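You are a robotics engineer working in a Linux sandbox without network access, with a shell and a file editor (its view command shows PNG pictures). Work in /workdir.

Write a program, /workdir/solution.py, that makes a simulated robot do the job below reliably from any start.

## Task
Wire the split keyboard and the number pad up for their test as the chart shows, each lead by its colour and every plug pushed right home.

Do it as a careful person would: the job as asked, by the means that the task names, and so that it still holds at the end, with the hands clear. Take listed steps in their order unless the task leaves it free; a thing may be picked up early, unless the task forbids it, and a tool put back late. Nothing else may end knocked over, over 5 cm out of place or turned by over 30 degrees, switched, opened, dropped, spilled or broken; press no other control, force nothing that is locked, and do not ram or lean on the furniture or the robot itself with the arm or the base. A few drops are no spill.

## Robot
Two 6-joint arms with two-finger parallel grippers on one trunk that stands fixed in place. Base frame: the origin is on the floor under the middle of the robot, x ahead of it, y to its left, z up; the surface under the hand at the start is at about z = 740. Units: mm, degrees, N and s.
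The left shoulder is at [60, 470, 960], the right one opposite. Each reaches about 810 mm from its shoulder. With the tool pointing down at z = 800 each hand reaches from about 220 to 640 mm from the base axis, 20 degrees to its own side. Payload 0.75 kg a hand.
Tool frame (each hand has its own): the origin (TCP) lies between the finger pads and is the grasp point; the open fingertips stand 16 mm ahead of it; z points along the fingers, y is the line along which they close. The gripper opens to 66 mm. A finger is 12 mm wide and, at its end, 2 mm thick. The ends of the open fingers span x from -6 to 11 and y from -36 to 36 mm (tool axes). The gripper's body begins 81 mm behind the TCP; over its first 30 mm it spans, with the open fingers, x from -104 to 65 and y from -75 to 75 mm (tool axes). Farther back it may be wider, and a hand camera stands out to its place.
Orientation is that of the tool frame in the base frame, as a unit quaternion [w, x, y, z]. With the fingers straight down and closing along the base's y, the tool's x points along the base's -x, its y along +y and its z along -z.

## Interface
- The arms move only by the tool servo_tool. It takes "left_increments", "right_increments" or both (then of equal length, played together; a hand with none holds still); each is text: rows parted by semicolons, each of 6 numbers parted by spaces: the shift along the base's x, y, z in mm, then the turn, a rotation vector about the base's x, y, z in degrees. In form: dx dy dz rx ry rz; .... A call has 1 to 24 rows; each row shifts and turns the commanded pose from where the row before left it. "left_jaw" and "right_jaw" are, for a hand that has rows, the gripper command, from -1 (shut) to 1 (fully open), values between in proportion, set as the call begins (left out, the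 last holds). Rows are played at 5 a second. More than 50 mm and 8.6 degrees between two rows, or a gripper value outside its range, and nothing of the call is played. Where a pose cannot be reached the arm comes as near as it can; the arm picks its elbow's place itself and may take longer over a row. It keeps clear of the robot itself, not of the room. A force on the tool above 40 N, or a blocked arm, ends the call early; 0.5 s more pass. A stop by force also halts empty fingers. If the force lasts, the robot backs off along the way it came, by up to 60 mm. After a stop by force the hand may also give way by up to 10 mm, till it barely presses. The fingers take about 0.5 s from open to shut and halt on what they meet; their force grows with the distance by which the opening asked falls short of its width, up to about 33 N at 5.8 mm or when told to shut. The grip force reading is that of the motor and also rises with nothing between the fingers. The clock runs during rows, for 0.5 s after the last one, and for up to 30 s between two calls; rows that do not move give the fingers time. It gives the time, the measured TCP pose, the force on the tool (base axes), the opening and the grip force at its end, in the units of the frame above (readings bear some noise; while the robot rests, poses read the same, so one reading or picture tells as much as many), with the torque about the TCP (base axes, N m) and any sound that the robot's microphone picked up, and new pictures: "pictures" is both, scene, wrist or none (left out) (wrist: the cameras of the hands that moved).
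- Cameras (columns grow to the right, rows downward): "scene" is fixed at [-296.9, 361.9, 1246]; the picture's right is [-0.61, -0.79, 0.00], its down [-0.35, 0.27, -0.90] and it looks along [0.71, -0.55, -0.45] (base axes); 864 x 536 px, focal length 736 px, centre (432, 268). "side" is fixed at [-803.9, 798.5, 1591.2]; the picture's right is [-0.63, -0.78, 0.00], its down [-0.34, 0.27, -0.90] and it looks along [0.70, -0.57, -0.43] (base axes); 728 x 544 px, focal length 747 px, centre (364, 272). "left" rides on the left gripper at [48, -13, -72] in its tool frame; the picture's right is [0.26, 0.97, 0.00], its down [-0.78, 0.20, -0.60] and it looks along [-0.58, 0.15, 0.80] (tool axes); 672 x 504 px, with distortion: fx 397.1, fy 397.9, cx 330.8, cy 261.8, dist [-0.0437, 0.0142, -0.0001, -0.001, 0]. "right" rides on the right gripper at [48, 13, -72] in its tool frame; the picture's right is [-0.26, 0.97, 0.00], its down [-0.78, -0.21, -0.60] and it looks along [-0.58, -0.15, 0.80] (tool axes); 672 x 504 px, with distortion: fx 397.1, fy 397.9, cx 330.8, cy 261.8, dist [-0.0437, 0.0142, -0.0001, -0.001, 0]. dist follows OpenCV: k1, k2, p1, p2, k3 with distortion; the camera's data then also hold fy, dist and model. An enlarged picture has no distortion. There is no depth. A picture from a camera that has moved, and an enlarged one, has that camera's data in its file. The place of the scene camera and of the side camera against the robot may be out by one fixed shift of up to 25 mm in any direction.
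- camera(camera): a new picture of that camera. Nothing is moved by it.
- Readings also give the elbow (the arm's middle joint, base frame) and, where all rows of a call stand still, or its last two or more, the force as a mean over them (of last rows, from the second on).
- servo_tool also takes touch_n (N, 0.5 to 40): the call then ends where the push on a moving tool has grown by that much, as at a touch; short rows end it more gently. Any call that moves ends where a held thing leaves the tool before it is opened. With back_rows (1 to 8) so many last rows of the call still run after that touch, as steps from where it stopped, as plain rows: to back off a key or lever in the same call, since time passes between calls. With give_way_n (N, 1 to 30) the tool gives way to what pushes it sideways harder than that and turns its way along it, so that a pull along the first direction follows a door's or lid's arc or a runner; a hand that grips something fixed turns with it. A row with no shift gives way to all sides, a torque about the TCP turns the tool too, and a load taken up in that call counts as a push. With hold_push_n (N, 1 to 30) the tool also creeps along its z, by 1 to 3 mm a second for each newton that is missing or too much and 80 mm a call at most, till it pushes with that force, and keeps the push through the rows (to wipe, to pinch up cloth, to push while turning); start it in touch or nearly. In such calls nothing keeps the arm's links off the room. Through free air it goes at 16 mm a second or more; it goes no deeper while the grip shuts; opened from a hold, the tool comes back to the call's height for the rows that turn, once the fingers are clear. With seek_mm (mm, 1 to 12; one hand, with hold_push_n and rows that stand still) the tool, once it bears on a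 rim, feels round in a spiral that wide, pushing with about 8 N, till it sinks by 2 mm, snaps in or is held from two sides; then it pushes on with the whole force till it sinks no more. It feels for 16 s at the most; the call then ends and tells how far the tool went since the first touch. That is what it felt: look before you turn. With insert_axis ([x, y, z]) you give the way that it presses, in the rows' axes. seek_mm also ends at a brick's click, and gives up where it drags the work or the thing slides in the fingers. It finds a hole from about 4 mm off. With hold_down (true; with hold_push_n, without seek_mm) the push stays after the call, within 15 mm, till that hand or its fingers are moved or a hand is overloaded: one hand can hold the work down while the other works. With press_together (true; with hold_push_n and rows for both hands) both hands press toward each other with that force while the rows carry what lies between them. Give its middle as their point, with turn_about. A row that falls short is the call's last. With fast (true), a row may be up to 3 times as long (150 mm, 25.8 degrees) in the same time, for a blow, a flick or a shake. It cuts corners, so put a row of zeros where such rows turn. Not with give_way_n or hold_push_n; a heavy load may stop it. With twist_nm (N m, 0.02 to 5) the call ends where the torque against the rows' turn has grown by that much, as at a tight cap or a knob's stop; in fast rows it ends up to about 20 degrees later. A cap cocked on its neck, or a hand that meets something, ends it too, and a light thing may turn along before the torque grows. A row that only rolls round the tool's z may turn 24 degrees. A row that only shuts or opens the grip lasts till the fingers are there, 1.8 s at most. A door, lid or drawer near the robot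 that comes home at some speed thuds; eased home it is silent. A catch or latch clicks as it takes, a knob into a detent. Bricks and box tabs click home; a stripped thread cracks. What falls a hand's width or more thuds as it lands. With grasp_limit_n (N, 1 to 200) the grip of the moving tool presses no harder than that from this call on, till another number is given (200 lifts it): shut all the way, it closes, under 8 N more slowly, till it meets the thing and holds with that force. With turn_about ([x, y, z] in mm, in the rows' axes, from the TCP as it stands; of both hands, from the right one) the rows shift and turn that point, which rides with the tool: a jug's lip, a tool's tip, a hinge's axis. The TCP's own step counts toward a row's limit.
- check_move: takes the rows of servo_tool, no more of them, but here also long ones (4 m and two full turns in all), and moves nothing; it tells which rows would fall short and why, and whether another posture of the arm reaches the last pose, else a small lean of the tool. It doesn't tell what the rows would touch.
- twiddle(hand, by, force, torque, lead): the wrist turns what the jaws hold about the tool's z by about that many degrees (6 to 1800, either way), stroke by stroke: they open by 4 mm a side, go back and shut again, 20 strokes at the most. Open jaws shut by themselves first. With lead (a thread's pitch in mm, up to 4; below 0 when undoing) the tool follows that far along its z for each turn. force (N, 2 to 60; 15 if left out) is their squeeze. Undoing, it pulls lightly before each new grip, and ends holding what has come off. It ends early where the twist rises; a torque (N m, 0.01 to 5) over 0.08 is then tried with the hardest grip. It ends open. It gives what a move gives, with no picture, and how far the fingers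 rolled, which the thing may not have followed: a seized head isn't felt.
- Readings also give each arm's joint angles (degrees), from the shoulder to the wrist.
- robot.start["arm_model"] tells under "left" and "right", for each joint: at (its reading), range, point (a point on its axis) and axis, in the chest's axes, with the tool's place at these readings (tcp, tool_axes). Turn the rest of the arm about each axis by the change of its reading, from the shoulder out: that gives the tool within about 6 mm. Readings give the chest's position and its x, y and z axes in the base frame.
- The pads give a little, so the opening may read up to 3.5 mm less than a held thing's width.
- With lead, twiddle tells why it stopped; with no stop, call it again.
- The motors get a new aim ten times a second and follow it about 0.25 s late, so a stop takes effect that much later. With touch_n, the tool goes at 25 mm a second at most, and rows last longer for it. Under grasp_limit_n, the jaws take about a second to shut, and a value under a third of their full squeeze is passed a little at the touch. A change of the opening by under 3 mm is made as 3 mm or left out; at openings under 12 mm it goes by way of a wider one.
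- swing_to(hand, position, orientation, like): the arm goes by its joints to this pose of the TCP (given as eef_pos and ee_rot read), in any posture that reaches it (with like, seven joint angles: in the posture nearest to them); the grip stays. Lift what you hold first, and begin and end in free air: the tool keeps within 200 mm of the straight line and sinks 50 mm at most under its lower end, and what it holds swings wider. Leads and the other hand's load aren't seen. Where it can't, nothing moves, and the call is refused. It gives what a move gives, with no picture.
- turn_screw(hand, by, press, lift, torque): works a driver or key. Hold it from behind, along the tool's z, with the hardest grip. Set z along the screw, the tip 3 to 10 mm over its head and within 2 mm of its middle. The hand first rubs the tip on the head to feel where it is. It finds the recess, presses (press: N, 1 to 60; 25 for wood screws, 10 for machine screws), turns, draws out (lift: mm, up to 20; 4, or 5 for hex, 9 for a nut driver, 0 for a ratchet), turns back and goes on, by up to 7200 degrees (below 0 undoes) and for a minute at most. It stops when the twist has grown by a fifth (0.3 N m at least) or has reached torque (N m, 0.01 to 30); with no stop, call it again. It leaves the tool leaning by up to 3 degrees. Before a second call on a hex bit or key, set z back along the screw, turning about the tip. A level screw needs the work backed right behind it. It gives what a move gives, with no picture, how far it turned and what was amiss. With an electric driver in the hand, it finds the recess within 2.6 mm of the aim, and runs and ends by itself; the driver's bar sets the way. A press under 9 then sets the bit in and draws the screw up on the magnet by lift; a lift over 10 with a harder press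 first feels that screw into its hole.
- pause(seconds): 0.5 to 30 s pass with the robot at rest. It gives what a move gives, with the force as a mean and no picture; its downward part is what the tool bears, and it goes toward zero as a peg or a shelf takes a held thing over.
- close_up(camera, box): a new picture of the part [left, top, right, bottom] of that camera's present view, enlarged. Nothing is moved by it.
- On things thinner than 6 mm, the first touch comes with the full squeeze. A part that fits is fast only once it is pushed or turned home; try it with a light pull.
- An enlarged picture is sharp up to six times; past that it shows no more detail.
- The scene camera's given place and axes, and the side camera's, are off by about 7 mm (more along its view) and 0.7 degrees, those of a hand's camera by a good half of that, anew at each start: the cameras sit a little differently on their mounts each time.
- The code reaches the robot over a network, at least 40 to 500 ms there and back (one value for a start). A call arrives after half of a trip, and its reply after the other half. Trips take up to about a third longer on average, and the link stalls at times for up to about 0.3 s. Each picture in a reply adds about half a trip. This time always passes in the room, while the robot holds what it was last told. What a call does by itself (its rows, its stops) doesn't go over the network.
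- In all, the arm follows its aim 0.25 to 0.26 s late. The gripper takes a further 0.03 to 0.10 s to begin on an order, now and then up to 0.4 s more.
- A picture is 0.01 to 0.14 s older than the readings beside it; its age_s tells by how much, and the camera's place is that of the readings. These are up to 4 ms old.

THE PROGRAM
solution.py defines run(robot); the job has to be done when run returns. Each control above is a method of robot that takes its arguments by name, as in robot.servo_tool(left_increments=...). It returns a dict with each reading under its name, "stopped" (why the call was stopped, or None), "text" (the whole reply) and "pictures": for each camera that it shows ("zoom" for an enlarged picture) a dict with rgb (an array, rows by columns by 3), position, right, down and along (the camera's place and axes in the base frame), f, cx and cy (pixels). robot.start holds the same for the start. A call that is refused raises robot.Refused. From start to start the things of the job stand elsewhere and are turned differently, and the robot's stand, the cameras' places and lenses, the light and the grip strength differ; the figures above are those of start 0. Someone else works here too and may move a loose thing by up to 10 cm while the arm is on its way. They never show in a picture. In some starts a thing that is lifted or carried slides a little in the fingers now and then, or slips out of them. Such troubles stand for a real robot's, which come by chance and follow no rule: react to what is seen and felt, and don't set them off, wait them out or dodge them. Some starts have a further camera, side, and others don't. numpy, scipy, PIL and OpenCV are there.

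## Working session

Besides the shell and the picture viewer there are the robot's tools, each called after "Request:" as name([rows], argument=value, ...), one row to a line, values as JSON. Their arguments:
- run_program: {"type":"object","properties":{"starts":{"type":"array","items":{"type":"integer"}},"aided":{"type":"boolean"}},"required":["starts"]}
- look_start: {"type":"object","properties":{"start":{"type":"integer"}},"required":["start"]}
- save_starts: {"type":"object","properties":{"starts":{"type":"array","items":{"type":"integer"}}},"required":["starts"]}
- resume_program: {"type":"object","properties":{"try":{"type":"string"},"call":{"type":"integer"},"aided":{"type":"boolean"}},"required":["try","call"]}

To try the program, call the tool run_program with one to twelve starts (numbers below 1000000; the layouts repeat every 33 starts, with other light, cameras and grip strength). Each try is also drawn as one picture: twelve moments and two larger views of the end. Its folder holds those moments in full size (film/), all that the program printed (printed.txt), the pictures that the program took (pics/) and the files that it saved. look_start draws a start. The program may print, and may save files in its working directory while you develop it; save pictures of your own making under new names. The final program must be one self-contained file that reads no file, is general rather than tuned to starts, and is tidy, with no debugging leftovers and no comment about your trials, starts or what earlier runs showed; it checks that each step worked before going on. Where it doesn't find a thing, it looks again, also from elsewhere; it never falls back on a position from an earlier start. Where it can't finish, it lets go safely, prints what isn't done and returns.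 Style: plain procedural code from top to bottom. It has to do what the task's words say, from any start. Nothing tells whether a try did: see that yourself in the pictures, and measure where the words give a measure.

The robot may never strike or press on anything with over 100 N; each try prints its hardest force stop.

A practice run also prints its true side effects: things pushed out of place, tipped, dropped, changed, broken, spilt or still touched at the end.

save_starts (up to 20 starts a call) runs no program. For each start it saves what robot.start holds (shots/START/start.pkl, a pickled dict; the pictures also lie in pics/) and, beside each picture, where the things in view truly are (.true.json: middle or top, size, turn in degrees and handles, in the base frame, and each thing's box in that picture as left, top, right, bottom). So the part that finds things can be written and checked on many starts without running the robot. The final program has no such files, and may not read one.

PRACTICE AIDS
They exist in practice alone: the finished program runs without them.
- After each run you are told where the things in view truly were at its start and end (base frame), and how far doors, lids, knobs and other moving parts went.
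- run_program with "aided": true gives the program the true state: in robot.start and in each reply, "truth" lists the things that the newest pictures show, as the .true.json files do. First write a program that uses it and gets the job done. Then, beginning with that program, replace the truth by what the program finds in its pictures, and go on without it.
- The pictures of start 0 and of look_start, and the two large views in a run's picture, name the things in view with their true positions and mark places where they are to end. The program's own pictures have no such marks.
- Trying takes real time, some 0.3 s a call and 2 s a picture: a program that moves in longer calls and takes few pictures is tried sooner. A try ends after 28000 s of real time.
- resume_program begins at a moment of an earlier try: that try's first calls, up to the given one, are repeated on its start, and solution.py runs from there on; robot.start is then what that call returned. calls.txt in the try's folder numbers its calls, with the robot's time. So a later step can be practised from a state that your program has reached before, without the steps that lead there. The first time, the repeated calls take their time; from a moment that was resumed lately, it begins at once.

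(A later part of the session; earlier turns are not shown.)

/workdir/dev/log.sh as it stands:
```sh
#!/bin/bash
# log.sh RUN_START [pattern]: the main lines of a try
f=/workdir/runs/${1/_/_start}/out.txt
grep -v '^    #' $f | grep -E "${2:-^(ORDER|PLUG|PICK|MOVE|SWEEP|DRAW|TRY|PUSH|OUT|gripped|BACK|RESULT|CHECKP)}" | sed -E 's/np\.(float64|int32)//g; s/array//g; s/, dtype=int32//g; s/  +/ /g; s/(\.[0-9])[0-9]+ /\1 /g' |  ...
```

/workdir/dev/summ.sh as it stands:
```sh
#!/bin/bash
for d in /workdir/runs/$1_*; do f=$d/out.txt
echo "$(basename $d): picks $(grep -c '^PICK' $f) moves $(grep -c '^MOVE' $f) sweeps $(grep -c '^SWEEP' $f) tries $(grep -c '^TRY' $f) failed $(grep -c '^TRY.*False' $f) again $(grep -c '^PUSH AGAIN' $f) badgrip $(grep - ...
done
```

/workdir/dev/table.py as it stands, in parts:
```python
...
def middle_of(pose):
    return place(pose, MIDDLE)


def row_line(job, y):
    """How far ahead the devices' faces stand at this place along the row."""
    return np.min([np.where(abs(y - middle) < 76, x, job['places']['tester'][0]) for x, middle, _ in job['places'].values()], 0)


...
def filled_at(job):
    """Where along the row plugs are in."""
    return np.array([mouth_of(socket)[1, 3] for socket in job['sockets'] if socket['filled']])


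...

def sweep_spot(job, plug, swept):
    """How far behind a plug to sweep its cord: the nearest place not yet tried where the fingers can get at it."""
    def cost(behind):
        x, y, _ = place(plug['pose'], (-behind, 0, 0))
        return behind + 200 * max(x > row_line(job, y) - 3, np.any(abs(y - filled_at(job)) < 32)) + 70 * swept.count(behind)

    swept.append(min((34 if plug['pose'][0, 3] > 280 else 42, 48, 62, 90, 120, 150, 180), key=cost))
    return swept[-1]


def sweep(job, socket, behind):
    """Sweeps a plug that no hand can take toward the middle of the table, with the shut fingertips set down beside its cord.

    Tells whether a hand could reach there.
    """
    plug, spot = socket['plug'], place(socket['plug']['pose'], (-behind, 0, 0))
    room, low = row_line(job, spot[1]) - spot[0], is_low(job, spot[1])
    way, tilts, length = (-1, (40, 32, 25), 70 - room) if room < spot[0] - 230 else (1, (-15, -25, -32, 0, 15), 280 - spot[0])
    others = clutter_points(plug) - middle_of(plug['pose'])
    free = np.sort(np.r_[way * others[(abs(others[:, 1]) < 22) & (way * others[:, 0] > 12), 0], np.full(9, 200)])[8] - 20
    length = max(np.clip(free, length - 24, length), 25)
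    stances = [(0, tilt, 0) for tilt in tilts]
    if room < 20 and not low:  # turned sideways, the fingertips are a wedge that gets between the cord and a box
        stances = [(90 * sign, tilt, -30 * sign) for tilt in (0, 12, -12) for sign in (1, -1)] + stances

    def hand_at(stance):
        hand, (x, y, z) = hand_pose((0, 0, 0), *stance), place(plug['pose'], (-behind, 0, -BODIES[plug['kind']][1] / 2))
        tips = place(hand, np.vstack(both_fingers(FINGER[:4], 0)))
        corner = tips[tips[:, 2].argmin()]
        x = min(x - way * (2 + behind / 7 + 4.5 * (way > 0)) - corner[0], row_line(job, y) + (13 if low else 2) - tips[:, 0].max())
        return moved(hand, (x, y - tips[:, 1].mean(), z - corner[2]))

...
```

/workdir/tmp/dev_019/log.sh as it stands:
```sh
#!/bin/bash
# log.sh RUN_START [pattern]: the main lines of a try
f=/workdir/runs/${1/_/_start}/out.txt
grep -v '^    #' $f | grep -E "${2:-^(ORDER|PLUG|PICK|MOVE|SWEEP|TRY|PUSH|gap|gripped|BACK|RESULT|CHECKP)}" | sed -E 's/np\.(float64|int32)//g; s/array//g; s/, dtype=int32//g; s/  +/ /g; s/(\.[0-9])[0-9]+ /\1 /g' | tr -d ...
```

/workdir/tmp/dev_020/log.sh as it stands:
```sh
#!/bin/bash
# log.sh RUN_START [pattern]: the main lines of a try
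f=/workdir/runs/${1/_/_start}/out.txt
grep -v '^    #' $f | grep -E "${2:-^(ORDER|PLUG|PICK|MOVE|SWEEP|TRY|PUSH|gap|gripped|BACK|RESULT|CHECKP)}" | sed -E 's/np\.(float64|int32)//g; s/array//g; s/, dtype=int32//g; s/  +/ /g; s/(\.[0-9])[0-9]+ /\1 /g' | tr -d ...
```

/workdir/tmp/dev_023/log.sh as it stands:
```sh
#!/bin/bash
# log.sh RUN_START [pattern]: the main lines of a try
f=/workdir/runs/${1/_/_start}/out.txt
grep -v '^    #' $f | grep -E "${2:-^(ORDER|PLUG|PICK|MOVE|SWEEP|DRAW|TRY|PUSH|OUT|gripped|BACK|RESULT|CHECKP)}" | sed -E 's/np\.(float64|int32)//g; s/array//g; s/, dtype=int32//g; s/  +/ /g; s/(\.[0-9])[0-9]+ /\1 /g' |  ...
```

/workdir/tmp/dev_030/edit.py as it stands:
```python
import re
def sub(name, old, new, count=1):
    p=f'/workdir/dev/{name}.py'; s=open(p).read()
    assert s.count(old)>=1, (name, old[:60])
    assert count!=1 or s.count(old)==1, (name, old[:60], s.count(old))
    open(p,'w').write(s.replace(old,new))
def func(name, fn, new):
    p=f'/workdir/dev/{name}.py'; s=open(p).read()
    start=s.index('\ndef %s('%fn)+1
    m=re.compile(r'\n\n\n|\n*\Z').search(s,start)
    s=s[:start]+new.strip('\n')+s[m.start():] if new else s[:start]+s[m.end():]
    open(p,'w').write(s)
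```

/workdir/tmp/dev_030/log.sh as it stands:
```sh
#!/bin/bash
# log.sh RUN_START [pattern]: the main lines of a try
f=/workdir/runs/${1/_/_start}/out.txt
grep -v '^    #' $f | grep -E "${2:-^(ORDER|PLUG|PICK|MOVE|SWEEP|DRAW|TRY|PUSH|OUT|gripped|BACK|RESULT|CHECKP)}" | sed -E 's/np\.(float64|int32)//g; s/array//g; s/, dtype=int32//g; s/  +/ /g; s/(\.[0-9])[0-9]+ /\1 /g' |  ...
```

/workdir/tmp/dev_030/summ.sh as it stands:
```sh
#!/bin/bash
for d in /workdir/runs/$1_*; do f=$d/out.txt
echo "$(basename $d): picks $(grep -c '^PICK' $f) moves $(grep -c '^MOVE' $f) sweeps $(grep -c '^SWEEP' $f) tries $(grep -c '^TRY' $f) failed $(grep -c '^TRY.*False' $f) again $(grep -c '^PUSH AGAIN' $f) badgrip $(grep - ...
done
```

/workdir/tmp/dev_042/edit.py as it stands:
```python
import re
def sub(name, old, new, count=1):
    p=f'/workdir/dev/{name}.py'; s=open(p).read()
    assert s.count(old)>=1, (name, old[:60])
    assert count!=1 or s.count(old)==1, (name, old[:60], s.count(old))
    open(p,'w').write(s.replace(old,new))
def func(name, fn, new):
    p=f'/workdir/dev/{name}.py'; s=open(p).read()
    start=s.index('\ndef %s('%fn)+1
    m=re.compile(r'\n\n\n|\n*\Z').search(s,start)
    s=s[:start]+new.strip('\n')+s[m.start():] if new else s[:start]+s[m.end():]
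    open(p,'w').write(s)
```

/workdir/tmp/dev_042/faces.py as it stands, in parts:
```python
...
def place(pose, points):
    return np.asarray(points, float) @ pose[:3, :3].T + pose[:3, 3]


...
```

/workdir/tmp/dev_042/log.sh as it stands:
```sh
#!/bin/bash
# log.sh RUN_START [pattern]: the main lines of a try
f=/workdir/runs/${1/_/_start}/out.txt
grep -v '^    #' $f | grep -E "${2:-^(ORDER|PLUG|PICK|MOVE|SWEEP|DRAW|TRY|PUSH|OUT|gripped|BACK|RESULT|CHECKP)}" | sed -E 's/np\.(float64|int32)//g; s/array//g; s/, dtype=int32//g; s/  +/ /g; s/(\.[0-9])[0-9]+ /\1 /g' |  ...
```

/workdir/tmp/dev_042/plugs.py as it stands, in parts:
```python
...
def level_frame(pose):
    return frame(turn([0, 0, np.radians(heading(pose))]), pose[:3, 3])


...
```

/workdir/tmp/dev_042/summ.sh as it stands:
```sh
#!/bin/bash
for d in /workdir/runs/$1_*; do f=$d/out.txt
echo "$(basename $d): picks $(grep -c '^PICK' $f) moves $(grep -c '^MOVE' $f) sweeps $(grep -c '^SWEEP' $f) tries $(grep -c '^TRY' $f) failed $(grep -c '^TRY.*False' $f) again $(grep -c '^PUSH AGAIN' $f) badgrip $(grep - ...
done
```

```bash
cd /workdir; dev/log.sh 046_228 '^(PLUG|PICK|MOVE|SWEEP|set down|TRY|gripped|RESULT)' | head -30; grep -c thud runs/046_start228/out.txt; echo /workdir/runs/042_start228/cp_0749_blue_tester.pkl > tmp/resume.txt
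```

```text
PLUG blue wide usb [ 202.4 -221.8 744.6 ] -93.2 roll 0.8 tester room 215.3 T[203.0, -220.0, 745.0]/177.0/90
SWEEP right (0, -32, 0) 1 behind 120 room 209.2 length 47.43
set down [ 3.3 -0.4 1.7 ]
PLUG blue wide usb [ 212.6 -206.1 744.89] -128.0 roll 0.8 tester room 205.1 T[213.0, -205.0, 745.0]/142.0/90
SWEEP right (0, -15, 0) 1 behind 120 room 139.7 length 25
set down [2.6 0.0 1.02]
PLUG blue wide usb [ 249.1 -187.4 744.74] -146.4 roll 4.3 tester room 168.6 T[249.0, -186.0, 745.0]/123.0/90
MOVE to [ 280. -228.6 744.7 0. 0. -90. ] 0
PICK right {47.0, 5.0, 8.0, 180.0, 5.5, 18.5, 0.0, 0.0}
gripped 1.5 True [ 48.5 0.3 8.7 8.9 11.6 178.99]
PLUG blue wide usb [ 277.0 -217.3 744.53] -95.3 roll 1.2 tester room 140.7 T[277.0, -215.0, 745.0]/175.0/90
PICK right {17.0, 20.0, 0.0, 0.0, 16.0, 29.0, 0.0, 0.0}
gripped 15.0 True [-9.4 0.8 18.9 -0.6 21.0 0.45]
TRY wide usb tester right 20 home True [ 9.0 -1.3 0.43]
RESULT blue tester True
PLUG blue narrow usb [236.2 202.7 744.77] 95.3 roll -0.0 left half room 167.8 T[235.0, 202.0, 744.0]/5.0/90
MOVE to [325. 159.3 744.7 0. 0. 90. ] 0
PICK left {17.0, 20.0, 15.0, 0.0, 15.0, 28.0, 0.0, 0.0}
gripped 14.4 True [-13.1 1.8 24.9 -14.2 19.4 2.44]
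PLUG blue narrow usb [330.7 145.7 744.56] 88.4 roll -0.7 left half room 73.3 T[329.0, 145.0, 744.0]/-2.0/90
PICK left {17.0, 20.0, 0.0, 0.0, 15.0, 28.0, 0.0, 0.0}
gripped 14.1 True [-9.8 -1.6 19.5 0.3 20.1 -0.7 ]
TRY narrow usb left half left 20 home True [ 6.4 -0.2 0.3 ]
RESULT blue left half True
PLUG red small jack [406.1 157.4 746.13] 73.8 roll 0.7 right half room -2.0 T[405.0, 161.0, 746.0]/-16.0/90 [321.0, -136.0, 746.0]/164.0/90
MOVE to [343.9 198.7 746.1 0. 0. 73.83] 0
PICK left {47.0, 20.0, -15.0, 0.0, 5.5, 18.5, 0.0, 0.0}
gripped 2.4 True [-42.5 0.8 32.4 14.0 19.1 -1.69]
PLUG red small jack [343.6 184.5 746.43] 70.9 roll -0.3 right half room 60.4 T[342.0, 188.0, 746.0]/-19.0/90 [319.0, -115.0, 746.0]/-174.0/90
PICK left {17.0, 20.0, 0.0, 0.0, 10.9, 23.9, 0.0, 0.0}
0
```

Request:
resume_program(try="042_start228", call=749, aided=true)

```text
start 228: the program ran to its end; ended at 1235 s after 197 calls; force stops 2, the hardest at 40 N; side effects: none; picture: runs/047_start228/film.png
truly, at the start (base frame, mm): red test lead middle [361.0, 13.0, 743.0]; red small jack plug middle [405.0, 160.0, 745.0], turned -17.0 degrees; red small jack plug middle [318.0, -135.0, 745.0], turned 164.0 degrees; blue test lead middle [216.0, 21.0, 742.0]; blue narrow usb plug middle [230.0, 261.0, 744.0], turned -3.0 degrees; blue wide usb plug middle [203.0, -220.0, 745.0], turned 177.0 degrees; yellow test lead middle [275.0, 119.0, 743.0]; yellow narrow usb plug middle [267.0, 284.0, 744.0], turned 3.0 degrees; yellow wide usb plug middle [283.0, -47.0, 745.0], turned -177.0 degrees; white test lead middle [364.0, -386.0, 743.0]; white large jack plug middle [326.0, -223.0, 747.0], turned 13.0 degrees; white large jack plug middle [403.0, -548.0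, 747.0], turned -167.0 degrees; black test lead middle [249.0, -294.0, 743.0]; black power plug middle [240.0, -117.0, 746.0], turned 3.0 degrees; black power plug middle [259.0, -470.0, 746.0], turned -177.0 degrees; left keyboard half middle [453.0, 74.0, 786.0], turned 84.0 degrees
truly, at the end (base frame, mm): red test lead middle [318.0, 152.0, 764.0]; red small jack plug middle [391.0, 192.0, 778.0], turned -90.0 degrees; red small jack plug middle [409.0, 109.0, 780.0], turned 90.0 degrees; blue test lead middle [321.0, -62.0, 762.0]; blue narrow usb plug middle [405.0, 39.0, 780.0], turned -90.0 degrees; blue wide usb plug middle [405.0, -206.0, 780.0], turned 90.0 degrees; yellow test lead middle [318.0, -114.0, 763.0]; yellow narrow usb plug middle [405.0, -65.0, 780.0], turned -91.0 degrees; yellow wide usb plug middle [405.0, -158.0, 780.0], turned -90.0 degrees; white test lead middle [327.0, -319.0, 769.0]; white large jack plug middle [416.0, -254.0, 780.0], turned -90.0 degrees; white large jack plug middle [415.0, -397.0, 780.0], turned 92.0 degrees; black test lead middle [324.0, -404.0, 766.0]; black power plug middle [405.0, -302.0, 780.0], turned -89.0 degrees; black power plug middle [406.0, -497.0, 780.0], turned -90.0 degrees; right keyboard half middle [455.0, 227.0, 785.0], turned 90.0 degrees
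```

```bash
cd /workdir; rm tmp/resume.txt; dev/log.sh 047_228 '^(PLUG|PICK|MOVE|SWEEP|set down|TRY|gripped|RESULT|put)' | head -34; grep -B3 -A1 'passed its limit\|thud' runs/047_start228/out.txt | cut -c1-200
```

```text
PLUG blue wide usb on edge [ 191.5 -207.9 751.1 ] -100.3 roll -0.0 tester room 226.3 T[192.0, -207.0, 751.0]/79.0/104
SWEEP right (0, -32, 0) 1 behind 120 room 207.5 length 45.78
set down [22.0 0.1 25.04]
PLUG blue wide usb on edge [ 191.6 -208.2 751.55] -100.1 roll 0.0 tester room 226.1 T[192.0, -207.0, 751.0]/80.0/104
SWEEP right (0, -32, 0) 1 behind 120 room 207.9 length 46.12
set down [17.8 -2.4 21.92]
PLUG blue wide usb on edge [ 191.7 -208.1 750.94] -99.5 roll 0.2 tester room 226.0 T[192.0, -207.0, 751.0]/80.0/104
SWEEP right (0, -32, 0) 1 behind 42 room 221.4 length 59.64
set down [2.9 1.8 5.76]
PLUG blue wide usb [ 272.8 -205.7 744.7 ] -50.4 roll -0.4 tester room 144.9 T[272.0, -204.0, 745.0]/39.0/90
MOVE to [ 338.1 -199.4 744.7 0. 0. -20. ] 0
PICK right {9.0, 5.0, -8.0, 0.0, 16.0, 29.0, 0.0, 0.0}
gripped 15.0 True [-7.4 -0.8 16.9 8.1 6.5 0.18]
put 0 [-1.7 1.6 3.34]
PLUG blue wide usb [ 323.5 -193.8 743.33] -20.0 roll 0.1 tester room 94.2 T[322.0, -191.0, 745.0]/70.0/90
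PICK right {17.0, 20.0, 0.0, 0.0, 16.0, 29.0, 0.0, 0.0}
gripped 14.7 True [-12.2 0.0 20.6 -1.7 17.8 0.29]
TRY wide usb tester right 20 home True [ 9.0 -1.3 0.14]
RESULT blue tester True
RESULT blue left half True
RESULT red right half True
RESULT red left half True
RESULT black supply True
RESULT black tester True
RESULT white tester True
RESULT white microphone True
RESULT yellow tester True
RESULT yellow number pad True
RESULT blue tester True
RESULT blue left half True
RESULT red right half True
RESULT red left half True
RESULT black supply True
RESULT black tester True
    #762 r 2 at [ 214.52 -107.22  755.17] aim [-13.11   5.41  -8.83] F [ 7.  2. 19.] w 0.00  t1016/368
    #763 r 7 at [ 213.87 -107.46  755.4 ] aim [-31.54   7.75 -10.8 ] F [15.  0. 19.] w 0.00  t1018/371
    #764 r 2 at [ 214.58 -107.15  755.18] aim [ -8.86  10.3  -11.27] F [ -2. -12.  26.] w 0.00  t1020/372
    #765 r 4 at [ 214.96 -107.75  755.29] aim [-0.56  8.85  1.81] F [-1. -1. -1.] w 0.00  stopped in row 4 (right hand): the force on the tool passed its limit at 40 N (the readings are from after the
set down [22.09  0.1  25.04]
--
    #778 r 2 at [ 210.15 -108.76  755.15] aim [-2.37 18.79 -1.56] F [ -4. -16.  20.] w 0.00  t1038/402
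    #779 r 6 at [ 210.22 -108.76  754.93] aim [ -8.06  10.69 -11.67] F [ 5. -6. 31.] w 0.00  t1040/406
set down [17.87 -2.47 21.92]
    #780 r 11 at [ 210.96 -108.24  754.82] aim [-1.06  9.04  1.68] F [5. 5. 2.] w 0.00  stopped in row 6 (right hand): the force on the tool passed its limit at 40 N (the readings are from after the s
    #781 r 3 at [ 284.8  -101.84  768.43] aim [5.78 7.3  0.05] F [-12.  -8.  10.] w 14.10  t1043/410
```

```bash
cd /workdir/dev; cat > /tmp/e3.py <<'E'
from edit import *
func('table', 'sweep_spot', '''
def cord_spot(plug, behind):
    """The point of the table this far behind a plug's shoulder."""
    return np.r_[place(level_frame(plug['pose']), (-behind, 0, 0))[:2], middle_of(plug['pose'])[2] - BODIES[plug['kind']][1] / 2]


def sweep_spot(job, plug, swept):
    """How far behind a plug to sweep its cord: the nearest place not yet tried where the fingers can get at it."""
    def cost(behind):
        x, y, _ = cord_spot(plug, behind)
        room = 120 if np.any(abs(y - filled_at(job)) < 32) else 3
        return behind + 200 * (x > row_line(job, y) - room) + 70 * swept.count(behind)

    swept.append(min((34 if plug['pose'][0, 3] > 280 else 42, 48, 62, 90, 120, 150, 180), key=cost))
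    return swept[-1]
''')
sub('table', """    plug, spot = socket['plug'], place(socket['plug']['pose'], (-behind, 0, 0))
""", """    plug, spot = socket['plug'], cord_spot(socket['plug'], behind)
""")
sub('table', """place(plug['pose'], (-behind, 0, -BODIES[plug['kind']][1] / 2))
""", """cord_spot(plug, behind)
""")
E
PYTHONPATH=.:$PYTHONPATH python /tmp/e3.py; grep -n "look_close(job, arm, socket, moved" table.py; for f in /workdir/runs/04[0-2]*/out.txt /workdir/runs/039*/out.txt; do grep -h '^set down' $f; done | awk '{print $NF}' | tr -d ']' | sort -n | tr '\n' ' '
```

```text
420:    look_close(job, arm, socket, moved(hand_at(stance), middle_of(plug['pose']) - spot + (min(0, 45 * way), 0, 45)))
-1.07  0.42 0.43 1.59 1.62 1.91 2.06 2.14 2.27 2.73 3.65 3.69 3.78 3.83 3.88 4.42 4.61 6.87 7.89 8.06 
```

```bash
cd /workdir; rm -rf runs/*/pics runs/03[3-6]*/v; df -h . | tail -1; cat solution.py
```

```text
/dev/vda        252G   54G   28G  67% /
import sys; sys.path.insert(0,'/workdir/dev'); from job import *
```

Request:
run_program(starts=[261,269,278,281,277,288,290,268,270,276,273,283], aided=true)

```text
start 261: the program ran to its end; ended at 1010 s after 717 calls; force stops 0; side effects: none; picture: runs/048_start261/film.png
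truly, at the start (base frame, mm): red test lead middle [361.0, 13.0, 743.0]; red small jack plug middle [405.0, 160.0, 745.0], turned -17.0 degrees; red small jack plug middle [318.0, -135.0, 745.0], turned 164.0 degrees; blue test lead middle [216.0, 21.0, 742.0]; blue narrow usb plug middle [230.0, 261.0, 744.0], turned -3.0 degrees; blue wide usb plug middle [203.0, -220.0, 745.0], turned 177.0 degrees; yellow test lead middle [275.0, 119.0, 743.0]; yellow narrow usb plug middle [267.0, 284.0, 744.0], turned 3.0 degrees; yellow wide usb plug middle [283.0, -47.0, 745.0], turned -177.0 degrees; white test lead middle [364.0, -386.0, 743.0]; white large jack plug middle [326.0, -223.0, 747.0], turned 13.0 degrees; white large jack plug middle [403.0, -548.0, 747.0], turned -167.0 degrees; black test lead middle [249.0, -294.0, 743.0]; black power plug middle [240.0, -117.0, 746.0], turned 3.0 degrees; black power plug middle [259.0, -470.0, 746.0], turned -177.0 degrees; left keyboard half middle [453.0, 74.0, 786.0], turned 84.0 degrees
truly, at the end (base frame, mm): red test lead middle [349.0, 172.0, 763.0]; red small jack plug middle [408.0, 203.0, 780.0], turned -90.0 degrees; red small jack plug middle [409.0, 108.0, 780.0], turned 91.0 degrees; blue test lead middle [292.0, -85.0, 758.0]; blue narrow usb plug middle [405.0, 38.0, 780.0], turned -90.0 degrees; blue wide usb plug middle [405.0, -206.0, 780.0], turned -90.0 degrees; yellow test lead middle [318.0, -114.0, 763.0]; yellow narrow usb plug middle [405.0, -65.0, 780.0], turned -90.0 degrees; yellow wide usb plug middle [405.0, -158.0, 780.0], turned -90.0 degrees; white test lead middle [327.0, -320.0, 768.0]; white large jack plug middle [416.0, -254.0, 780.0], turned -90.0 degrees; white large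 jack plug middle [416.0, -397.0, 780.0], turned -88.0 degrees; black test lead middle [323.0, -403.0, 767.0]; black power plug middle [406.0, -302.0, 780.0], turned -89.0 degrees; black power plug middle [406.0, -497.0, 780.0], turned -90.0 degrees; right keyboard half middle [472.0, 237.0, 786.0], turned 89.0 degrees

start 269: the program ran to its end; ended at 932 s after 762 calls; force stops 1, the hardest at 40 N; side effects: none; picture: runs/048_start269/film.png
truly, at the start (base frame, mm): red test lead middle [347.0, 118.0, 743.0]; red small jack plug middle [375.0, 269.0, 745.0], turned -10.0 degrees; red small jack plug middle [320.0, -34.0, 745.0], turned 170.0 degrees; blue test lead middle [238.0, 62.0, 742.0]; blue narrow usb plug middle [256.0, 302.0, 744.0], turned 0.0 degrees; blue wide usb plug middle [219.0, -179.0, 745.0], turned 176.0 degrees; yellow test lead middle [251.0, 69.0, 744.0]; yellow narrow usb plug middle [226.0, 233.0, 744.0], turned 4.0 degrees; yellow wide usb plug middle [279.0, -95.0, 745.0], turned -174.0 degrees; white test lead middle [349.0, -334.0, 743.0]; white large jack plug middle [334.0, -168.0, 747.0], turned 5.0 degrees; white large jack plug middle [366.0, -500.0, 747.0], turned -175.0 degrees; black test lead middle [270.0, -366.0, 743.0]; black power plug middle [288.0, -190.0, 746.0], turned -6.0 degrees; black power plug middle [254.0, -542.0, 746.0], turned 174.0 degrees; left keyboard half middle [468.0, 85.0, 786.0], turned 90.0 degrees
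truly, at the end (base frame, mm): red test lead middle [325.0, 152.0, 767.0]; red small jack plug middle [409.0, 185.0, 780.0], turned -90.0 degrees; red small jack plug middle [409.0, 120.0, 780.0], turned 90.0 degrees; blue test lead middle [294.0, -75.0, 759.0]; blue narrow usb plug middle [405.0, 50.0, 780.0], turned -90.0 degrees; blue wide usb plug middle [405.0, -206.0, 780.0], turned -90.0 degrees; yellow test lead middle [317.0, -115.0, 769.0]; yellow narrow usb plug middle [405.0, -67.0, 780.0], turned -90.0 degrees; yellow wide usb plug middle [405.0, -158.0, 780.0], turned -90.0 degrees; white test lead middle [328.0, -320.0, 766.0]; white large jack plug middle [416.0, -254.0, 780.0], turned -90.0 degrees; white large jack plug middle [416.0, -397.0, 780.0], turned -89.0 degrees; black test lead middle [325.0, -404.0, 764.0]; black power plug middle [405.0, -302.0, 780.0], turned -90.0 degrees; black power plug middle [406.0, -497.0, 780.0], turned -90.0 degrees; right keyboard half middle [473.0, 220.0, 786.0], turned 90.0 degrees

start 278: the program ran to its end; ended at 1172 s after 715 calls; force stops 0; side effects: none; picture: runs/048_start278/film.png
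truly, at the start (base frame, mm): red test lead middle [413.0, 147.0, 743.0]; red small jack plug middle [428.0, 300.0, 745.0], turned -5.0 degrees; red small jack plug middle [400.0, -7.0, 745.0], turned 175.0 degrees; blue test lead middle [246.0, -19.0, 742.0]; blue narrow usb plug middle [250.0, 222.0, 744.0], turned -1.0 degrees; blue wide usb plug middle [242.0, -260.0, 745.0], turned 179.0 degrees; yellow test lead middle [356.0, -2.0, 743.0]; yellow narrow usb plug middle [363.0, 163.0, 744.0], turned -2.0 degrees; yellow wide usb plug middle [349.0, -169.0, 745.0], turned 178.0 degrees; white test lead middle [416.0, -262.0, 743.0]; white large jack plug middle [416.0, -95.0, 747.0], turned 1.0 degrees; white large jack plug middle [422.0, -428.0, 747.0], turned -178.0 degrees; black test lead middle [411.0, -406.0, 748.0]; black power plug middle [462.0, -241.0, 746.0], turned -7.0 degrees; black power plug middle [365.0, -574.0, 746.0], turned 177.0 degrees; left keyboard half middle [511.0, 73.0, 786.0], turned 94.0 degrees
truly, at the end (base frame, mm): red test lead middle [377.0, 154.0, 767.0]; red small jack plug middle [459.0, 185.0, 780.0], turned -90.0 degrees; red small jack plug middle [459.0, 109.0, 780.0], turned 90.0 degrees; blue test lead middle [343.0, -84.0, 758.0]; blue narrow usb plug middle [455.0, 39.0, 780.0], turned -90.0 degrees; blue wide usb plug middle [456.0, -206.0, 780.0], turned -90.0 degrees; yellow test lead middle [368.0, -113.0, 763.0]; yellow narrow usb plug middle [455.0, -65.0, 780.0], turned -91.0 degrees; yellow wide usb plug middle [456.0, -158.0, 780.0], turned -90.0 degrees; white test lead middle [379.0, -323.0, 763.0]; white large jack plug middle [466.0, -254.0, 780.0], turned -90.0 degrees; white large jack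 plug middle [466.0, -397.0, 780.0], turned -90.0 degrees; black test lead middle [373.0, -395.0, 769.0]; black power plug middle [456.0, -302.0, 780.0], turned 90.0 degrees; black power plug middle [456.0, -497.0, 780.0], turned 90.0 degrees; right keyboard half middle [523.0, 220.0, 786.0], turned 90.0 degrees

start 281: the program ran to its end; ended at 1525 s after 1176 calls; force stops 2, the hardest at 44 N; side effects: none; picture: runs/048_start281/film.png
truly, at the start (base frame, mm): red test lead middle [378.0, 146.0, 743.0]; red small jack plug middle [349.0, 297.0, 745.0], turned 11.0 degrees; red small jack plug middle [410.0, -5.0, 745.0], turned -169.0 degrees; blue test lead middle [255.0, -97.0, 742.0]; blue narrow usb plug middle [241.0, 143.0, 744.0], turned 3.0 degrees; blue wide usb plug middle [269.0, -338.0, 745.0], turned -177.0 degrees; yellow test lead middle [292.0, 38.0, 743.0]; yellow narrow usb plug middle [287.0, 204.0, 744.0], turned 2.0 degrees; yellow wide usb plug middle [297.0, -128.0, 745.0], turned -178.0 degrees; white test lead middle [392.0, -314.0, 743.0]; white large jack plug middle [394.0, -147.0, 747.0], turned 2.0 degrees; white large jack plug middle [354.0, -475.0, 747.0], turned 156.0 degrees; black test lead middle [427.0, -401.0, 743.0]; black power plug middle [459.0, -228.0, 746.0], turned -16.0 degrees; black power plug middle [428.0, -576.0, 746.0], turned -175.0 degrees; left keyboard half middle [514.0, 72.0, 786.0], turned 90.0 degrees
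truly, at the end (base frame, mm): red test lead middle [391.0, 161.0, 762.0]; red small jack plug middle [459.0, 179.0, 780.0], turned -90.0 degrees; red small jack plug middle [459.0, 107.0, 780.0], turned 87.0 degrees; blue test lead middle [342.0, -85.0, 759.0]; blue narrow usb plug middle [455.0, 37.0, 780.0], turned -90.0 degrees; blue wide usb plug middle [455.0, -206.0, 780.0], turned -90.0 degrees; yellow test lead middle [368.0, -119.0, 762.0]; yellow narrow usb plug middle [455.0, -71.0, 780.0], turned -90.0 degrees; yellow wide usb plug middle [455.0, -158.0, 780.0], turned -90.0 degrees; white test lead middle [376.0, -326.0, 769.0]; white large jack plug middle [466.0, -254.0, 780.0], turned -90.0 degrees; white large jack plug middle [466.0, -397.0, 780.0], turned -90.0 degrees; black test lead middle [386.0, -386.0, 774.0]; black power plug middle [455.0, -302.0, 779.0], turned 91.0 degrees; black power plug middle [456.0, -497.0, 780.0], turned 91.0 degrees; right keyboard half middle [523.0, 214.0, 786.0], turned 90.0 degrees

start 277: the program ran to its end; ended at 851 s after 683 calls; force stops 0; side effects: none; picture: runs/048_start277/film.png
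truly, at the start (base frame, mm): red test lead middle [386.0, 145.0, 743.0]; red small jack plug middle [403.0, 299.0, 745.0], turned -6.0 degrees; red small jack plug middle [370.0, -8.0, 745.0], turned 174.0 degrees; blue test lead middle [267.0, 58.0, 742.0]; blue narrow usb plug middle [279.0, 298.0, 744.0], turned -3.0 degrees; blue wide usb plug middle [256.0, -184.0, 745.0], turned 177.0 degrees; yellow test lead middle [287.0, 49.0, 744.0]; yellow narrow usb plug middle [264.0, 212.0, 745.0], turned 11.0 degrees; yellow wide usb plug middle [297.0, -117.0, 745.0], turned -176.0 degrees; white test lead middle [329.0, -263.0, 743.0]; white large jack plug middle [384.0, -105.0, 747.0], turned -19.0 degrees; white large jack plug middle [277.0, -421.0, 747.0], turned 161.0 degrees; black test lead middle [404.0, -399.0, 743.0]; black power plug middle [436.0, -225.0, 746.0], turned -10.0 degrees; black power plug middle [374.0, -573.0, 746.0], turned 170.0 degrees; left keyboard half middle [521.0, 72.0, 786.0], turned 89.0 degrees
truly, at the end (base frame, mm): red test lead middle [383.0, 164.0, 764.0]; red small jack plug middle [459.0, 189.0, 780.0], turned -90.0 degrees; red small jack plug middle [459.0, 107.0, 780.0], turned -96.0 degrees; blue test lead middle [342.0, -83.0, 758.0]; blue narrow usb plug middle [455.0, 37.0, 780.0], turned -90.0 degrees; blue wide usb plug middle [455.0, -206.0, 780.0], turned -90.0 degrees; yellow test lead middle [368.0, -115.0, 764.0]; yellow narrow usb plug middle [455.0, -65.0, 780.0], turned -90.0 degrees; yellow wide usb plug middle [455.0, -158.0, 780.0], turned -90.0 degrees; white test lead middle [377.0, -329.0, 767.0]; white large jack plug middle [466.0, -254.0, 780.0], turned -90.0 degrees; white large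 jack plug middle [466.0, -397.0, 780.0], turned -90.0 degrees; black test lead middle [374.0, -403.0, 764.0]; black power plug middle [456.0, -302.0, 780.0], turned -89.0 degrees; black power plug middle [456.0, -497.0, 780.0], turned -90.0 degrees; right keyboard half middle [523.0, 224.0, 786.0], turned 90.0 degrees

start 288: the program ran to its end; ended at 1018 s after 721 calls; force stops 0; side effects: none; picture: runs/048_start288/film.png
truly, at the start (base frame, mm): red test lead middle [396.0, 92.0, 743.0]; red small jack plug middle [432.0, 242.0, 745.0], turned -13.0 degrees; red small jack plug middle [361.0, -58.0, 745.0], turned 167.0 degrees; blue test lead middle [288.0, -47.0, 745.0]; blue narrow usb plug middle [269.0, 191.0, 744.0], turned 2.0 degrees; blue wide usb plug middle [360.0, -268.0, 747.0], turned -144.0 degrees; yellow test lead middle [331.0, 76.0, 743.0]; yellow narrow usb plug middle [357.0, 239.0, 744.0], turned -9.0 degrees; yellow wide usb plug middle [305.0, -89.0, 745.0], turned 171.0 degrees; white test lead middle [288.0, -340.0, 743.0]; white large jack plug middle [332.0, -179.0, 747.0], turned -16.0 degrees; white large jack plug middle [269.0, -503.0, 747.0], turned 178.0 degrees; black test lead middle [380.0, -448.0, 743.0]; black power plug middle [424.0, -277.0, 746.0], turned -15.0 degrees; black power plug middle [336.0, -619.0, 746.0], turned 166.0 degrees; left keyboard half middle [522.0, 25.0, 786.0], turned 90.0 degrees
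truly, at the end (base frame, mm): red test lead middle [376.0, 97.0, 767.0]; red small jack plug middle [459.0, 133.0, 780.0], turned -90.0 degrees; red small jack plug middle [459.0, 60.0, 780.0], turned 90.0 degrees; blue test lead middle [343.0, -136.0, 758.0]; blue narrow usb plug middle [455.0, -10.0, 780.0], turned -90.0 degrees; blue wide usb plug middle [455.0, -256.0, 780.0], turned -90.0 degrees; yellow test lead middle [368.0, -165.0, 764.0]; yellow narrow usb plug middle [455.0, -116.0, 780.0], turned -91.0 degrees; yellow wide usb plug middle [455.0, -208.0, 780.0], turned -90.0 degrees; white test lead middle [381.0, -368.0, 764.0]; white large jack plug middle [466.0, -304.0, 780.0], turned -90.0 degrees; white large jack plug middle [466.0, -447.0, 780.0], turned -90.0 degrees; black test lead middle [374.0, -450.0, 762.0]; black power plug middle [456.0, -352.0, 780.0], turned -89.0 degrees; black power plug middle [456.0, -547.0, 780.0], turned -90.0 degrees; right keyboard half middle [523.0, 168.0, 786.0], turned 90.0 degrees

start 290: the program ran to its end; ended at 1238 s after 736 calls; force stops 0; side effects: none; picture: runs/048_start290/film.png
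truly, at the start (base frame, mm): red test lead middle [383.0, 111.0, 743.0]; red small jack plug middle [422.0, 260.0, 745.0], turned -15.0 degrees; red small jack plug middle [345.0, -38.0, 745.0], turned 166.0 degrees; blue test lead middle [324.0, -86.0, 742.0]; blue narrow usb plug middle [381.0, 147.0, 744.0], turned -22.0 degrees; blue wide usb plug middle [288.0, -325.0, 745.0], turned 172.0 degrees; yellow test lead middle [330.0, 64.0, 743.0]; yellow narrow usb plug middle [355.0, 227.0, 744.0], turned -12.0 degrees; yellow wide usb plug middle [304.0, -100.0, 745.0], turned 171.0 degrees; white test lead middle [393.0, -307.0, 743.0]; white large jack plug middle [376.0, -140.0, 747.0], turned 6.0 degrees; white large jack plug middle [413.0, -472.0, 747.0], turned -174.0 degrees; black test lead middle [387.0, -415.0, 744.0]; black power plug middle [426.0, -242.0, 746.0], turned -13.0 degrees; black power plug middle [347.0, -587.0, 746.0], turned 167.0 degrees; left keyboard half middle [522.0, 75.0, 786.0], turned 90.0 degrees
truly, at the end (base frame, mm): red test lead middle [376.0, 152.0, 765.0]; red small jack plug middle [459.0, 187.0, 780.0], turned -90.0 degrees; red small jack plug middle [459.0, 110.0, 780.0], turned 90.0 degrees; blue test lead middle [343.0, -80.0, 758.0]; blue narrow usb plug middle [455.0, 40.0, 780.0], turned -90.0 degrees; blue wide usb plug middle [456.0, -206.0, 780.0], turned -90.0 degrees; yellow test lead middle [369.0, -115.0, 762.0]; yellow narrow usb plug middle [455.0, -65.0, 780.0], turned -90.0 degrees; yellow wide usb plug middle [455.0, -158.0, 780.0], turned -90.0 degrees; white test lead middle [405.0, -310.0, 762.0]; white large jack plug middle [466.0, -254.0, 780.0], turned -90.0 degrees; white large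 jack plug middle [466.0, -397.0, 780.0], turned 90.0 degrees; black test lead middle [375.0, -402.0, 764.0]; black power plug middle [456.0, -302.0, 780.0], turned -90.0 degrees; black power plug middle [456.0, -497.0, 780.0], turned -90.0 degrees; right keyboard half middle [523.0, 222.0, 786.0], turned 90.0 degrees

start 268: the program ran to its end; ended at 991 s after 741 calls; force stops 0; side effects: none; picture: runs/048_start268/film.png
truly, at the start (base frame, mm): red test lead middle [461.0, 57.0, 743.0]; red small jack plug middle [488.0, 209.0, 745.0], turned -10.0 degrees; red small jack plug middle [436.0, -95.0, 745.0], turned 170.0 degrees; blue test lead middle [410.0, -132.0, 742.0]; blue narrow usb plug middle [354.0, 102.0, 744.0], turned 15.0 degrees; blue wide usb plug middle [453.0, -369.0, 745.0], turned -172.0 degrees; yellow test lead middle [345.0, 57.0, 743.0]; yellow narrow usb plug middle [309.0, 218.0, 744.0], turned 13.0 degrees; yellow wide usb plug middle [381.0, -105.0, 745.0], turned -167.0 degrees; white test lead middle [472.0, -407.0, 743.0]; white large jack plug middle [477.0, -241.0, 747.0], turned 1.0 degrees; white large jack plug middle [465.0, -574.0, 747.0], turned 178.0 degrees; black test lead middle [485.0, -306.0, 744.0]; black power plug middle [489.0, -130.0, 746.0], turned -4.0 degrees; black power plug middle [507.0, -480.0, 746.0], turned -167.0 degrees; left keyboard half middle [569.0, 19.0, 786.0], turned 93.0 degrees
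truly, at the end (base frame, mm): red test lead middle [454.0, 95.0, 764.0]; red small jack plug middle [508.0, 128.0, 780.0], turned -86.0 degrees; red small jack plug middle [509.0, 54.0, 780.0], turned 91.0 degrees; blue test lead middle [393.0, -136.0, 758.0]; blue narrow usb plug middle [505.0, -15.0, 780.0], turned -90.0 degrees; blue wide usb plug middle [505.0, -256.0, 780.0], turned -90.0 degrees; yellow test lead middle [418.0, -166.0, 765.0]; yellow narrow usb plug middle [505.0, -115.0, 780.0], turned -90.0 degrees; yellow wide usb plug middle [505.0, -209.0, 780.0], turned -89.0 degrees; white test lead middle [426.0, -372.0, 777.0]; white large jack plug middle [516.0, -304.0, 780.0], turned 90.0 degrees; white large jack plug middle [516.0, -447.0, 780.0], turned 90.0 degrees; black test lead middle [426.0, -445.0, 764.0]; black power plug middle [506.0, -352.0, 780.0], turned 90.0 degrees; black power plug middle [505.0, -547.0, 780.0], turned 91.0 degrees; right keyboard half middle [569.0, 167.0, 786.0], turned 93.0 degrees

start 270: the program ran to its end; ended at 1022 s after 700 calls; force stops 0; side effects: none; picture: runs/048_start270/film.png
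truly, at the start (base frame, mm): red test lead middle [492.0, 69.0, 743.0]; red small jack plug middle [487.0, 223.0, 745.0], turned 2.0 degrees; red small jack plug middle [498.0, -85.0, 745.0], turned -178.0 degrees; blue test lead middle [323.0, -60.0, 742.0]; blue narrow usb plug middle [298.0, 179.0, 744.0], turned 6.0 degrees; blue wide usb plug middle [348.0, -300.0, 745.0], turned -174.0 degrees; yellow test lead middle [412.0, 114.0, 743.0]; yellow narrow usb plug middle [402.0, 279.0, 744.0], turned 3.0 degrees; yellow wide usb plug middle [421.0, -53.0, 745.0], turned -177.0 degrees; white test lead middle [455.0, -310.0, 745.0]; white large jack plug middle [431.0, -146.0, 747.0], turned -1.0 degrees; white large jack plug middle [468.0, -475.0, 747.0], turned 171.0 degrees; black test lead middle [420.0, -373.0, 743.0]; black power plug middle [481.0, -207.0, 746.0], turned -20.0 degrees; black power plug middle [378.0, -544.0, 746.0], turned 169.0 degrees; left keyboard half middle [555.0, 73.0, 786.0], turned 95.0 degrees
truly, at the end (base frame, mm): red test lead middle [456.0, 159.0, 767.0]; red small jack plug middle [491.0, 186.0, 778.0], turned -89.0 degrees; red small jack plug middle [509.0, 110.0, 780.0], turned -88.0 degrees; blue test lead middle [393.0, -85.0, 758.0]; blue narrow usb plug middle [505.0, 41.0, 780.0], turned -90.0 degrees; blue wide usb plug middle [505.0, -206.0, 780.0], turned -90.0 degrees; yellow test lead middle [418.0, -117.0, 763.0]; yellow narrow usb plug middle [505.0, -71.0, 780.0], turned -90.0 degrees; yellow wide usb plug middle [505.0, -158.0, 780.0], turned -90.0 degrees; white test lead middle [428.0, -322.0, 768.0]; white large jack plug middle [516.0, -254.0, 780.0], turned -90.0 degrees; white large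 jack plug middle [516.0, -397.0, 780.0], turned -90.0 degrees; black test lead middle [425.0, -405.0, 762.0]; black power plug middle [506.0, -302.0, 780.0], turned -90.0 degrees; black power plug middle [506.0, -497.0, 780.0], turned -90.0 degrees; right keyboard half middle [554.0, 222.0, 785.0], turned 91.0 degrees

start 276: the program ran to its end; ended at 1303 s after 731 calls; force stops 0; side effects: none; picture: runs/048_start276/film.png
truly, at the start (base frame, mm): red test lead middle [411.0, 101.0, 744.0]; red small jack plug middle [392.0, 254.0, 745.0], turned 4.0 degrees; red small jack plug middle [429.0, -52.0, 745.0], turned -176.0 degrees; blue test lead middle [295.0, -89.0, 742.0]; blue narrow usb plug middle [302.0, 151.0, 744.0], turned -2.0 degrees; blue wide usb plug middle [288.0, -331.0, 745.0], turned 178.0 degrees; yellow test lead middle [397.0, 104.0, 743.0]; yellow narrow usb plug middle [455.0, 259.0, 744.0], turned -21.0 degrees; yellow wide usb plug middle [338.0, -52.0, 745.0], turned 159.0 degrees; white test lead middle [420.0, -388.0, 743.0]; white large jack plug middle [397.0, -223.0, 747.0], turned 8.0 degrees; white large jack plug middle [446.0, -553.0, 747.0], turned -172.0 degrees; black test lead middle [392.0, -304.0, 743.0]; black power plug middle [365.0, -130.0, 746.0], turned 9.0 degrees; black power plug middle [420.0, -479.0, 746.0], turned -171.0 degrees; left keyboard half middle [500.0, 77.0, 785.0], turned 86.0 degrees
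truly, at the end (base frame, mm): red test lead middle [360.0, 158.0, 767.0]; red small jack plug middle [441.0, 194.0, 778.0], turned 99.0 degrees; red small jack plug middle [441.0, 113.0, 778.0], turned 96.0 degrees; blue test lead middle [334.0, -83.0, 757.0]; blue narrow usb plug middle [437.0, 43.0, 778.0], turned -90.0 degrees; blue wide usb plug middle [455.0, -206.0, 780.0], turned -90.0 degrees; yellow test lead middle [368.0, -110.0, 762.0]; yellow narrow usb plug middle [455.0, -65.0, 780.0], turned -91.0 degrees; yellow wide usb plug middle [455.0, -159.0, 780.0], turned -89.0 degrees; white test lead middle [403.0, -312.0, 763.0]; white large jack plug middle [466.0, -254.0, 780.0], turned -90.0 degrees; white large jack plug middle [466.0, -397.0, 780.0], turned 91.0 degrees; black test lead middle [374.0, -399.0, 765.0]; black power plug middle [456.0, -302.0, 780.0], turned -90.0 degrees; black power plug middle [456.0, -497.0, 780.0], turned -90.0 degrees; right keyboard half middle [505.0, 229.0, 785.0], turned 90.0 degrees

start 273: the program ran to its end; ended at 952 s after 678 calls; force stops 0; side effects: none; picture: runs/048_start273/film.png
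truly, at the start (base frame, mm): red test lead middle [466.0, 127.0, 743.0]; red small jack plug middle [460.0, 281.0, 745.0], turned 2.0 degrees; red small jack plug middle [474.0, -27.0, 745.0], turned -177.0 degrees; blue test lead middle [356.0, -58.0, 742.0]; blue narrow usb plug middle [352.0, 183.0, 744.0], turned 1.0 degrees; blue wide usb plug middle [359.0, -299.0, 745.0], turned -179.0 degrees; yellow test lead middle [389.0, 107.0, 743.0]; yellow narrow usb plug middle [370.0, 271.0, 744.0], turned 6.0 degrees; yellow wide usb plug middle [408.0, -58.0, 745.0], turned -174.0 degrees; white test lead middle [421.0, -272.0, 743.0]; white large jack plug middle [475.0, -114.0, 747.0], turned -19.0 degrees; white large jack plug middle [368.0, -430.0, 747.0], turned 161.0 degrees; black test lead middle [466.0, -418.0, 743.0]; black power plug middle [457.0, -241.0, 746.0], turned 3.0 degrees; black power plug middle [477.0, -594.0, 746.0], turned -177.0 degrees; left keyboard half middle [611.0, 75.0, 786.0], turned 90.0 degrees
truly, at the end (base frame, mm): red test lead middle [502.0, 168.0, 762.0]; red small jack plug middle [559.0, 199.0, 781.0], turned -89.0 degrees; red small jack plug middle [559.0, 110.0, 780.0], turned 90.0 degrees; blue test lead middle [443.0, -84.0, 758.0]; blue narrow usb plug middle [555.0, 41.0, 780.0], turned -90.0 degrees; blue wide usb plug middle [555.0, -206.0, 780.0], turned -90.0 degrees; yellow test lead middle [468.0, -116.0, 764.0]; yellow narrow usb plug middle [555.0, -67.0, 780.0], turned -90.0 degrees; yellow wide usb plug middle [555.0, -158.0, 780.0], turned -90.0 degrees; white test lead middle [477.0, -330.0, 767.0]; white large jack plug middle [566.0, -254.0, 780.0], turned -90.0 degrees; white large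 jack plug middle [566.0, -397.0, 780.0], turned -90.0 degrees; black test lead middle [474.0, -403.0, 765.0]; black power plug middle [556.0, -302.0, 780.0], turned -90.0 degrees; black power plug middle [556.0, -497.0, 780.0], turned -90.0 degrees; right keyboard half middle [622.0, 235.0, 786.0], turned 91.0 degrees

start 283: the program ran to its end; ended at 1140 s after 802 calls; force stops 0; side effects: none; picture: runs/048_start283/film.png
truly, at the start (base frame, mm): red test lead middle [439.0, 130.0, 743.0]; red small jack plug middle [441.0, 284.0, 745.0], turned -1.0 degrees; red small jack plug middle [438.0, -24.0, 745.0], turned 180.0 degrees; blue test lead middle [292.0, 52.0, 742.0]; blue narrow usb plug middle [280.0, 292.0, 744.0], turned 3.0 degrees; blue wide usb plug middle [303.0, -189.0, 745.0], turned -177.0 degrees; yellow test lead middle [375.0, 132.0, 743.0]; yellow narrow usb plug middle [387.0, 297.0, 744.0], turned -4.0 degrees; yellow wide usb plug middle [362.0, -34.0, 745.0], turned 176.0 degrees; white test lead middle [438.0, -275.0, 743.0]; white large jack plug middle [441.0, -108.0, 747.0], turned -1.0 degrees; white large jack plug middle [438.0, -442.0, 747.0], turned 180.0 degrees; black test lead middle [303.0, -387.0, 743.0]; black power plug middle [349.0, -217.0, 746.0], turned -15.0 degrees; left keyboard half middle [522.0, 75.0, 786.0], turned 90.0 degrees; number pad middle [517.0, -48.0, 786.0], turned 90.0 degrees
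truly, at the end (base frame, mm): red test lead middle [388.0, 144.0, 764.0]; red small jack plug middle [459.0, 178.0, 780.0], turned -90.0 degrees; red small jack plug middle [459.0, 110.0, 780.0], turned 91.0 degrees; blue test lead middle [343.0, -85.0, 758.0]; blue narrow usb plug middle [455.0, 40.0, 780.0], turned -90.0 degrees; blue wide usb plug middle [455.0, -206.0, 780.0], turned -90.0 degrees; yellow test lead middle [368.0, -111.0, 763.0]; yellow narrow usb plug middle [455.0, -58.0, 780.0], turned -90.0 degrees; yellow wide usb plug middle [455.0, -158.0, 780.0], turned -90.0 degrees; white test lead middle [388.0, -314.0, 760.0]; white large jack plug middle [466.0, -254.0, 780.0], turned -90.0 degrees; white large jack plug middle [466.0, -397.0, 780.0], turned -91.0 degrees; black test lead middle [373.0, -401.0, 765.0]; black power plug middle [456.0, -302.0, 780.0], turned -90.0 degrees; black power plug middle [456.0, -497.0, 780.0], turned -90.0 degrees; right keyboard half middle [523.0, 213.0, 786.0], turned 90.0 degrees
```

```bash
cd /workdir; dev/summ.sh 048 | cut -c1-200; grep -h 'Not done' runs/048*/printed.txt; grep 'thud\|pop\|passed its limit' runs/048*/out.txt | cut -c1-170; for d in runs/048*; do grep -A1 '^SWEEP' $d/out.txt | grep -v '^    #' | grep SWEEP | cut -c1-80 | sed "s|^|$(basename $d) |"; done
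```

```text
048_start261: picks 15 moves 5 sweeps 2 tries 10 failed 0 again 0 badgrip 1 putback -1 stops 0 downs 31 overviews 7 maxOUT -0.08 minheld 0.40 0
048_start268: picks 16 moves 6 sweeps 1 tries 10 failed 0 again 0 badgrip 0 putback 0 stops 0 downs 33 overviews 8 maxOUT -0.24 minheld 0.56 0
048_start269: picks 16 moves 6 sweeps 1 tries 10 failed 0 again 1 badgrip 0 putback 0 stops 1 downs 31 overviews 9 maxOUT -0.10 minheld 0.45 0
048_start270: picks 15 moves 5 sweeps 1 tries 10 failed 0 again 0 badgrip 0 putback 0 stops 0 downs 29 overviews 6 maxOUT -0.33 minheld 0.43 0
048_start273: picks 14 moves 4 sweeps 0 tries 10 failed 0 again 0 badgrip 0 putback 0 stops 0 downs 27 overviews 7 maxOUT -0.15 minheld 0.43 0
048_start276: picks 16 moves 6 sweeps 0 tries 10 failed 0 again 0 badgrip 0 putback 0 stops 0 downs 31 overviews 9 maxOUT -0.31 minheld 0.47 0
048_start277: picks 15 moves 5 sweeps 0 tries 10 failed 0 again 0 badgrip 0 putback 0 stops 0 downs 27 overviews 6 maxOUT -0.39 minheld 0.41 0
048_start278: picks 16 moves 6 sweeps 1 tries 10 failed 0 again 0 badgrip 0 putback 0 stops 0 downs 30 overviews 12 maxOUT -0.11 minheld 0.51 0
048_start281: picks 33 moves 21 sweeps 1 tries 11 failed 1 again 1 badgrip 1 putback 0 stops 2 downs 49 overviews 11 maxOUT 2.49 minheld 0.49 0
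048_start283: picks 19 moves 8 sweeps 0 tries 10 failed 0 again 0 badgrip 0 putback 0 stops 0 downs 32 overviews 11 maxOUT -0.22 minheld 0.60 1
048_start288: picks 12 moves 2 sweeps 0 tries 10 failed 0 again 2 badgrip 0 putback 0 stops 0 downs 24 overviews 6 maxOUT 1.14 minheld 0.46 0
048_start290: picks 15 moves 5 sweeps 0 tries 11 failed 1 again 0 badgrip 0 putback 0 stops 0 downs 28 overviews 8 maxOUT -0.27 minheld 0.37 0
runs/048_start269/out.txt:    #355 r 2 at [ 402.64 -397.39  790.75] aim [-1.14  0.79 -0.75] F [0. 0. 6.] w 13.50  stopped in row 2 (right hand): the force on the tool pas
runs/048_start269/out.txt:    #422 r 4 at [269.07  26.74 792.5 ] aim [ 2.09  7.15 21.41] F [-1.  0. -6.] w 3.20  heard: thud t529/843
runs/048_start281/out.txt:    #264 r 5 at [ 457.58 -490.62  794.05] aim [ 0.42 -2.08  0.55] F [-5.  1.  7.] w 10.40  stopped in row 5 (right hand): the force on the tool 
runs/048_start281/out.txt:    #265 r 9 at [ 457.59 -490.45  794.13] aim [ 0.61 -2.15  0.67] F [-5.  0.  6.] w 10.40  stopped in row 9 (right hand): the force on the tool 
runs/048_start281/out.txt:    #374 r 9 at [ 341.54 -365.91  775.64] aim [ 1.14  2.64 -1.68] F [ 2. -0.  4.] w 13.30  heard: pop t485/758
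048_start261 SWEEP right (0, -32, 0) 1 behind 42 room 214.35 length 52.19
048_start261 SWEEP left (0, 40, 0) -1 behind 34 room 17.41 length 52.59
048_start268 SWEEP right (90, -12, -30) -1 behind 34 room 18.41 length 27.59
048_start269 SWEEP right (0, -25, 0) 1 behind 42 room 197.56 length 42.63
048_start270 SWEEP left (0, 40, 0) -1 behind 34 room 14.03 length 55.97
048_start278 SWEEP right (90, 0, -30) -1 behind 34 room 11.35 length 34.65
048_start281 SWEEP right (90, 0, -30) -1 behind 34 room 18.51 length 28.73
```

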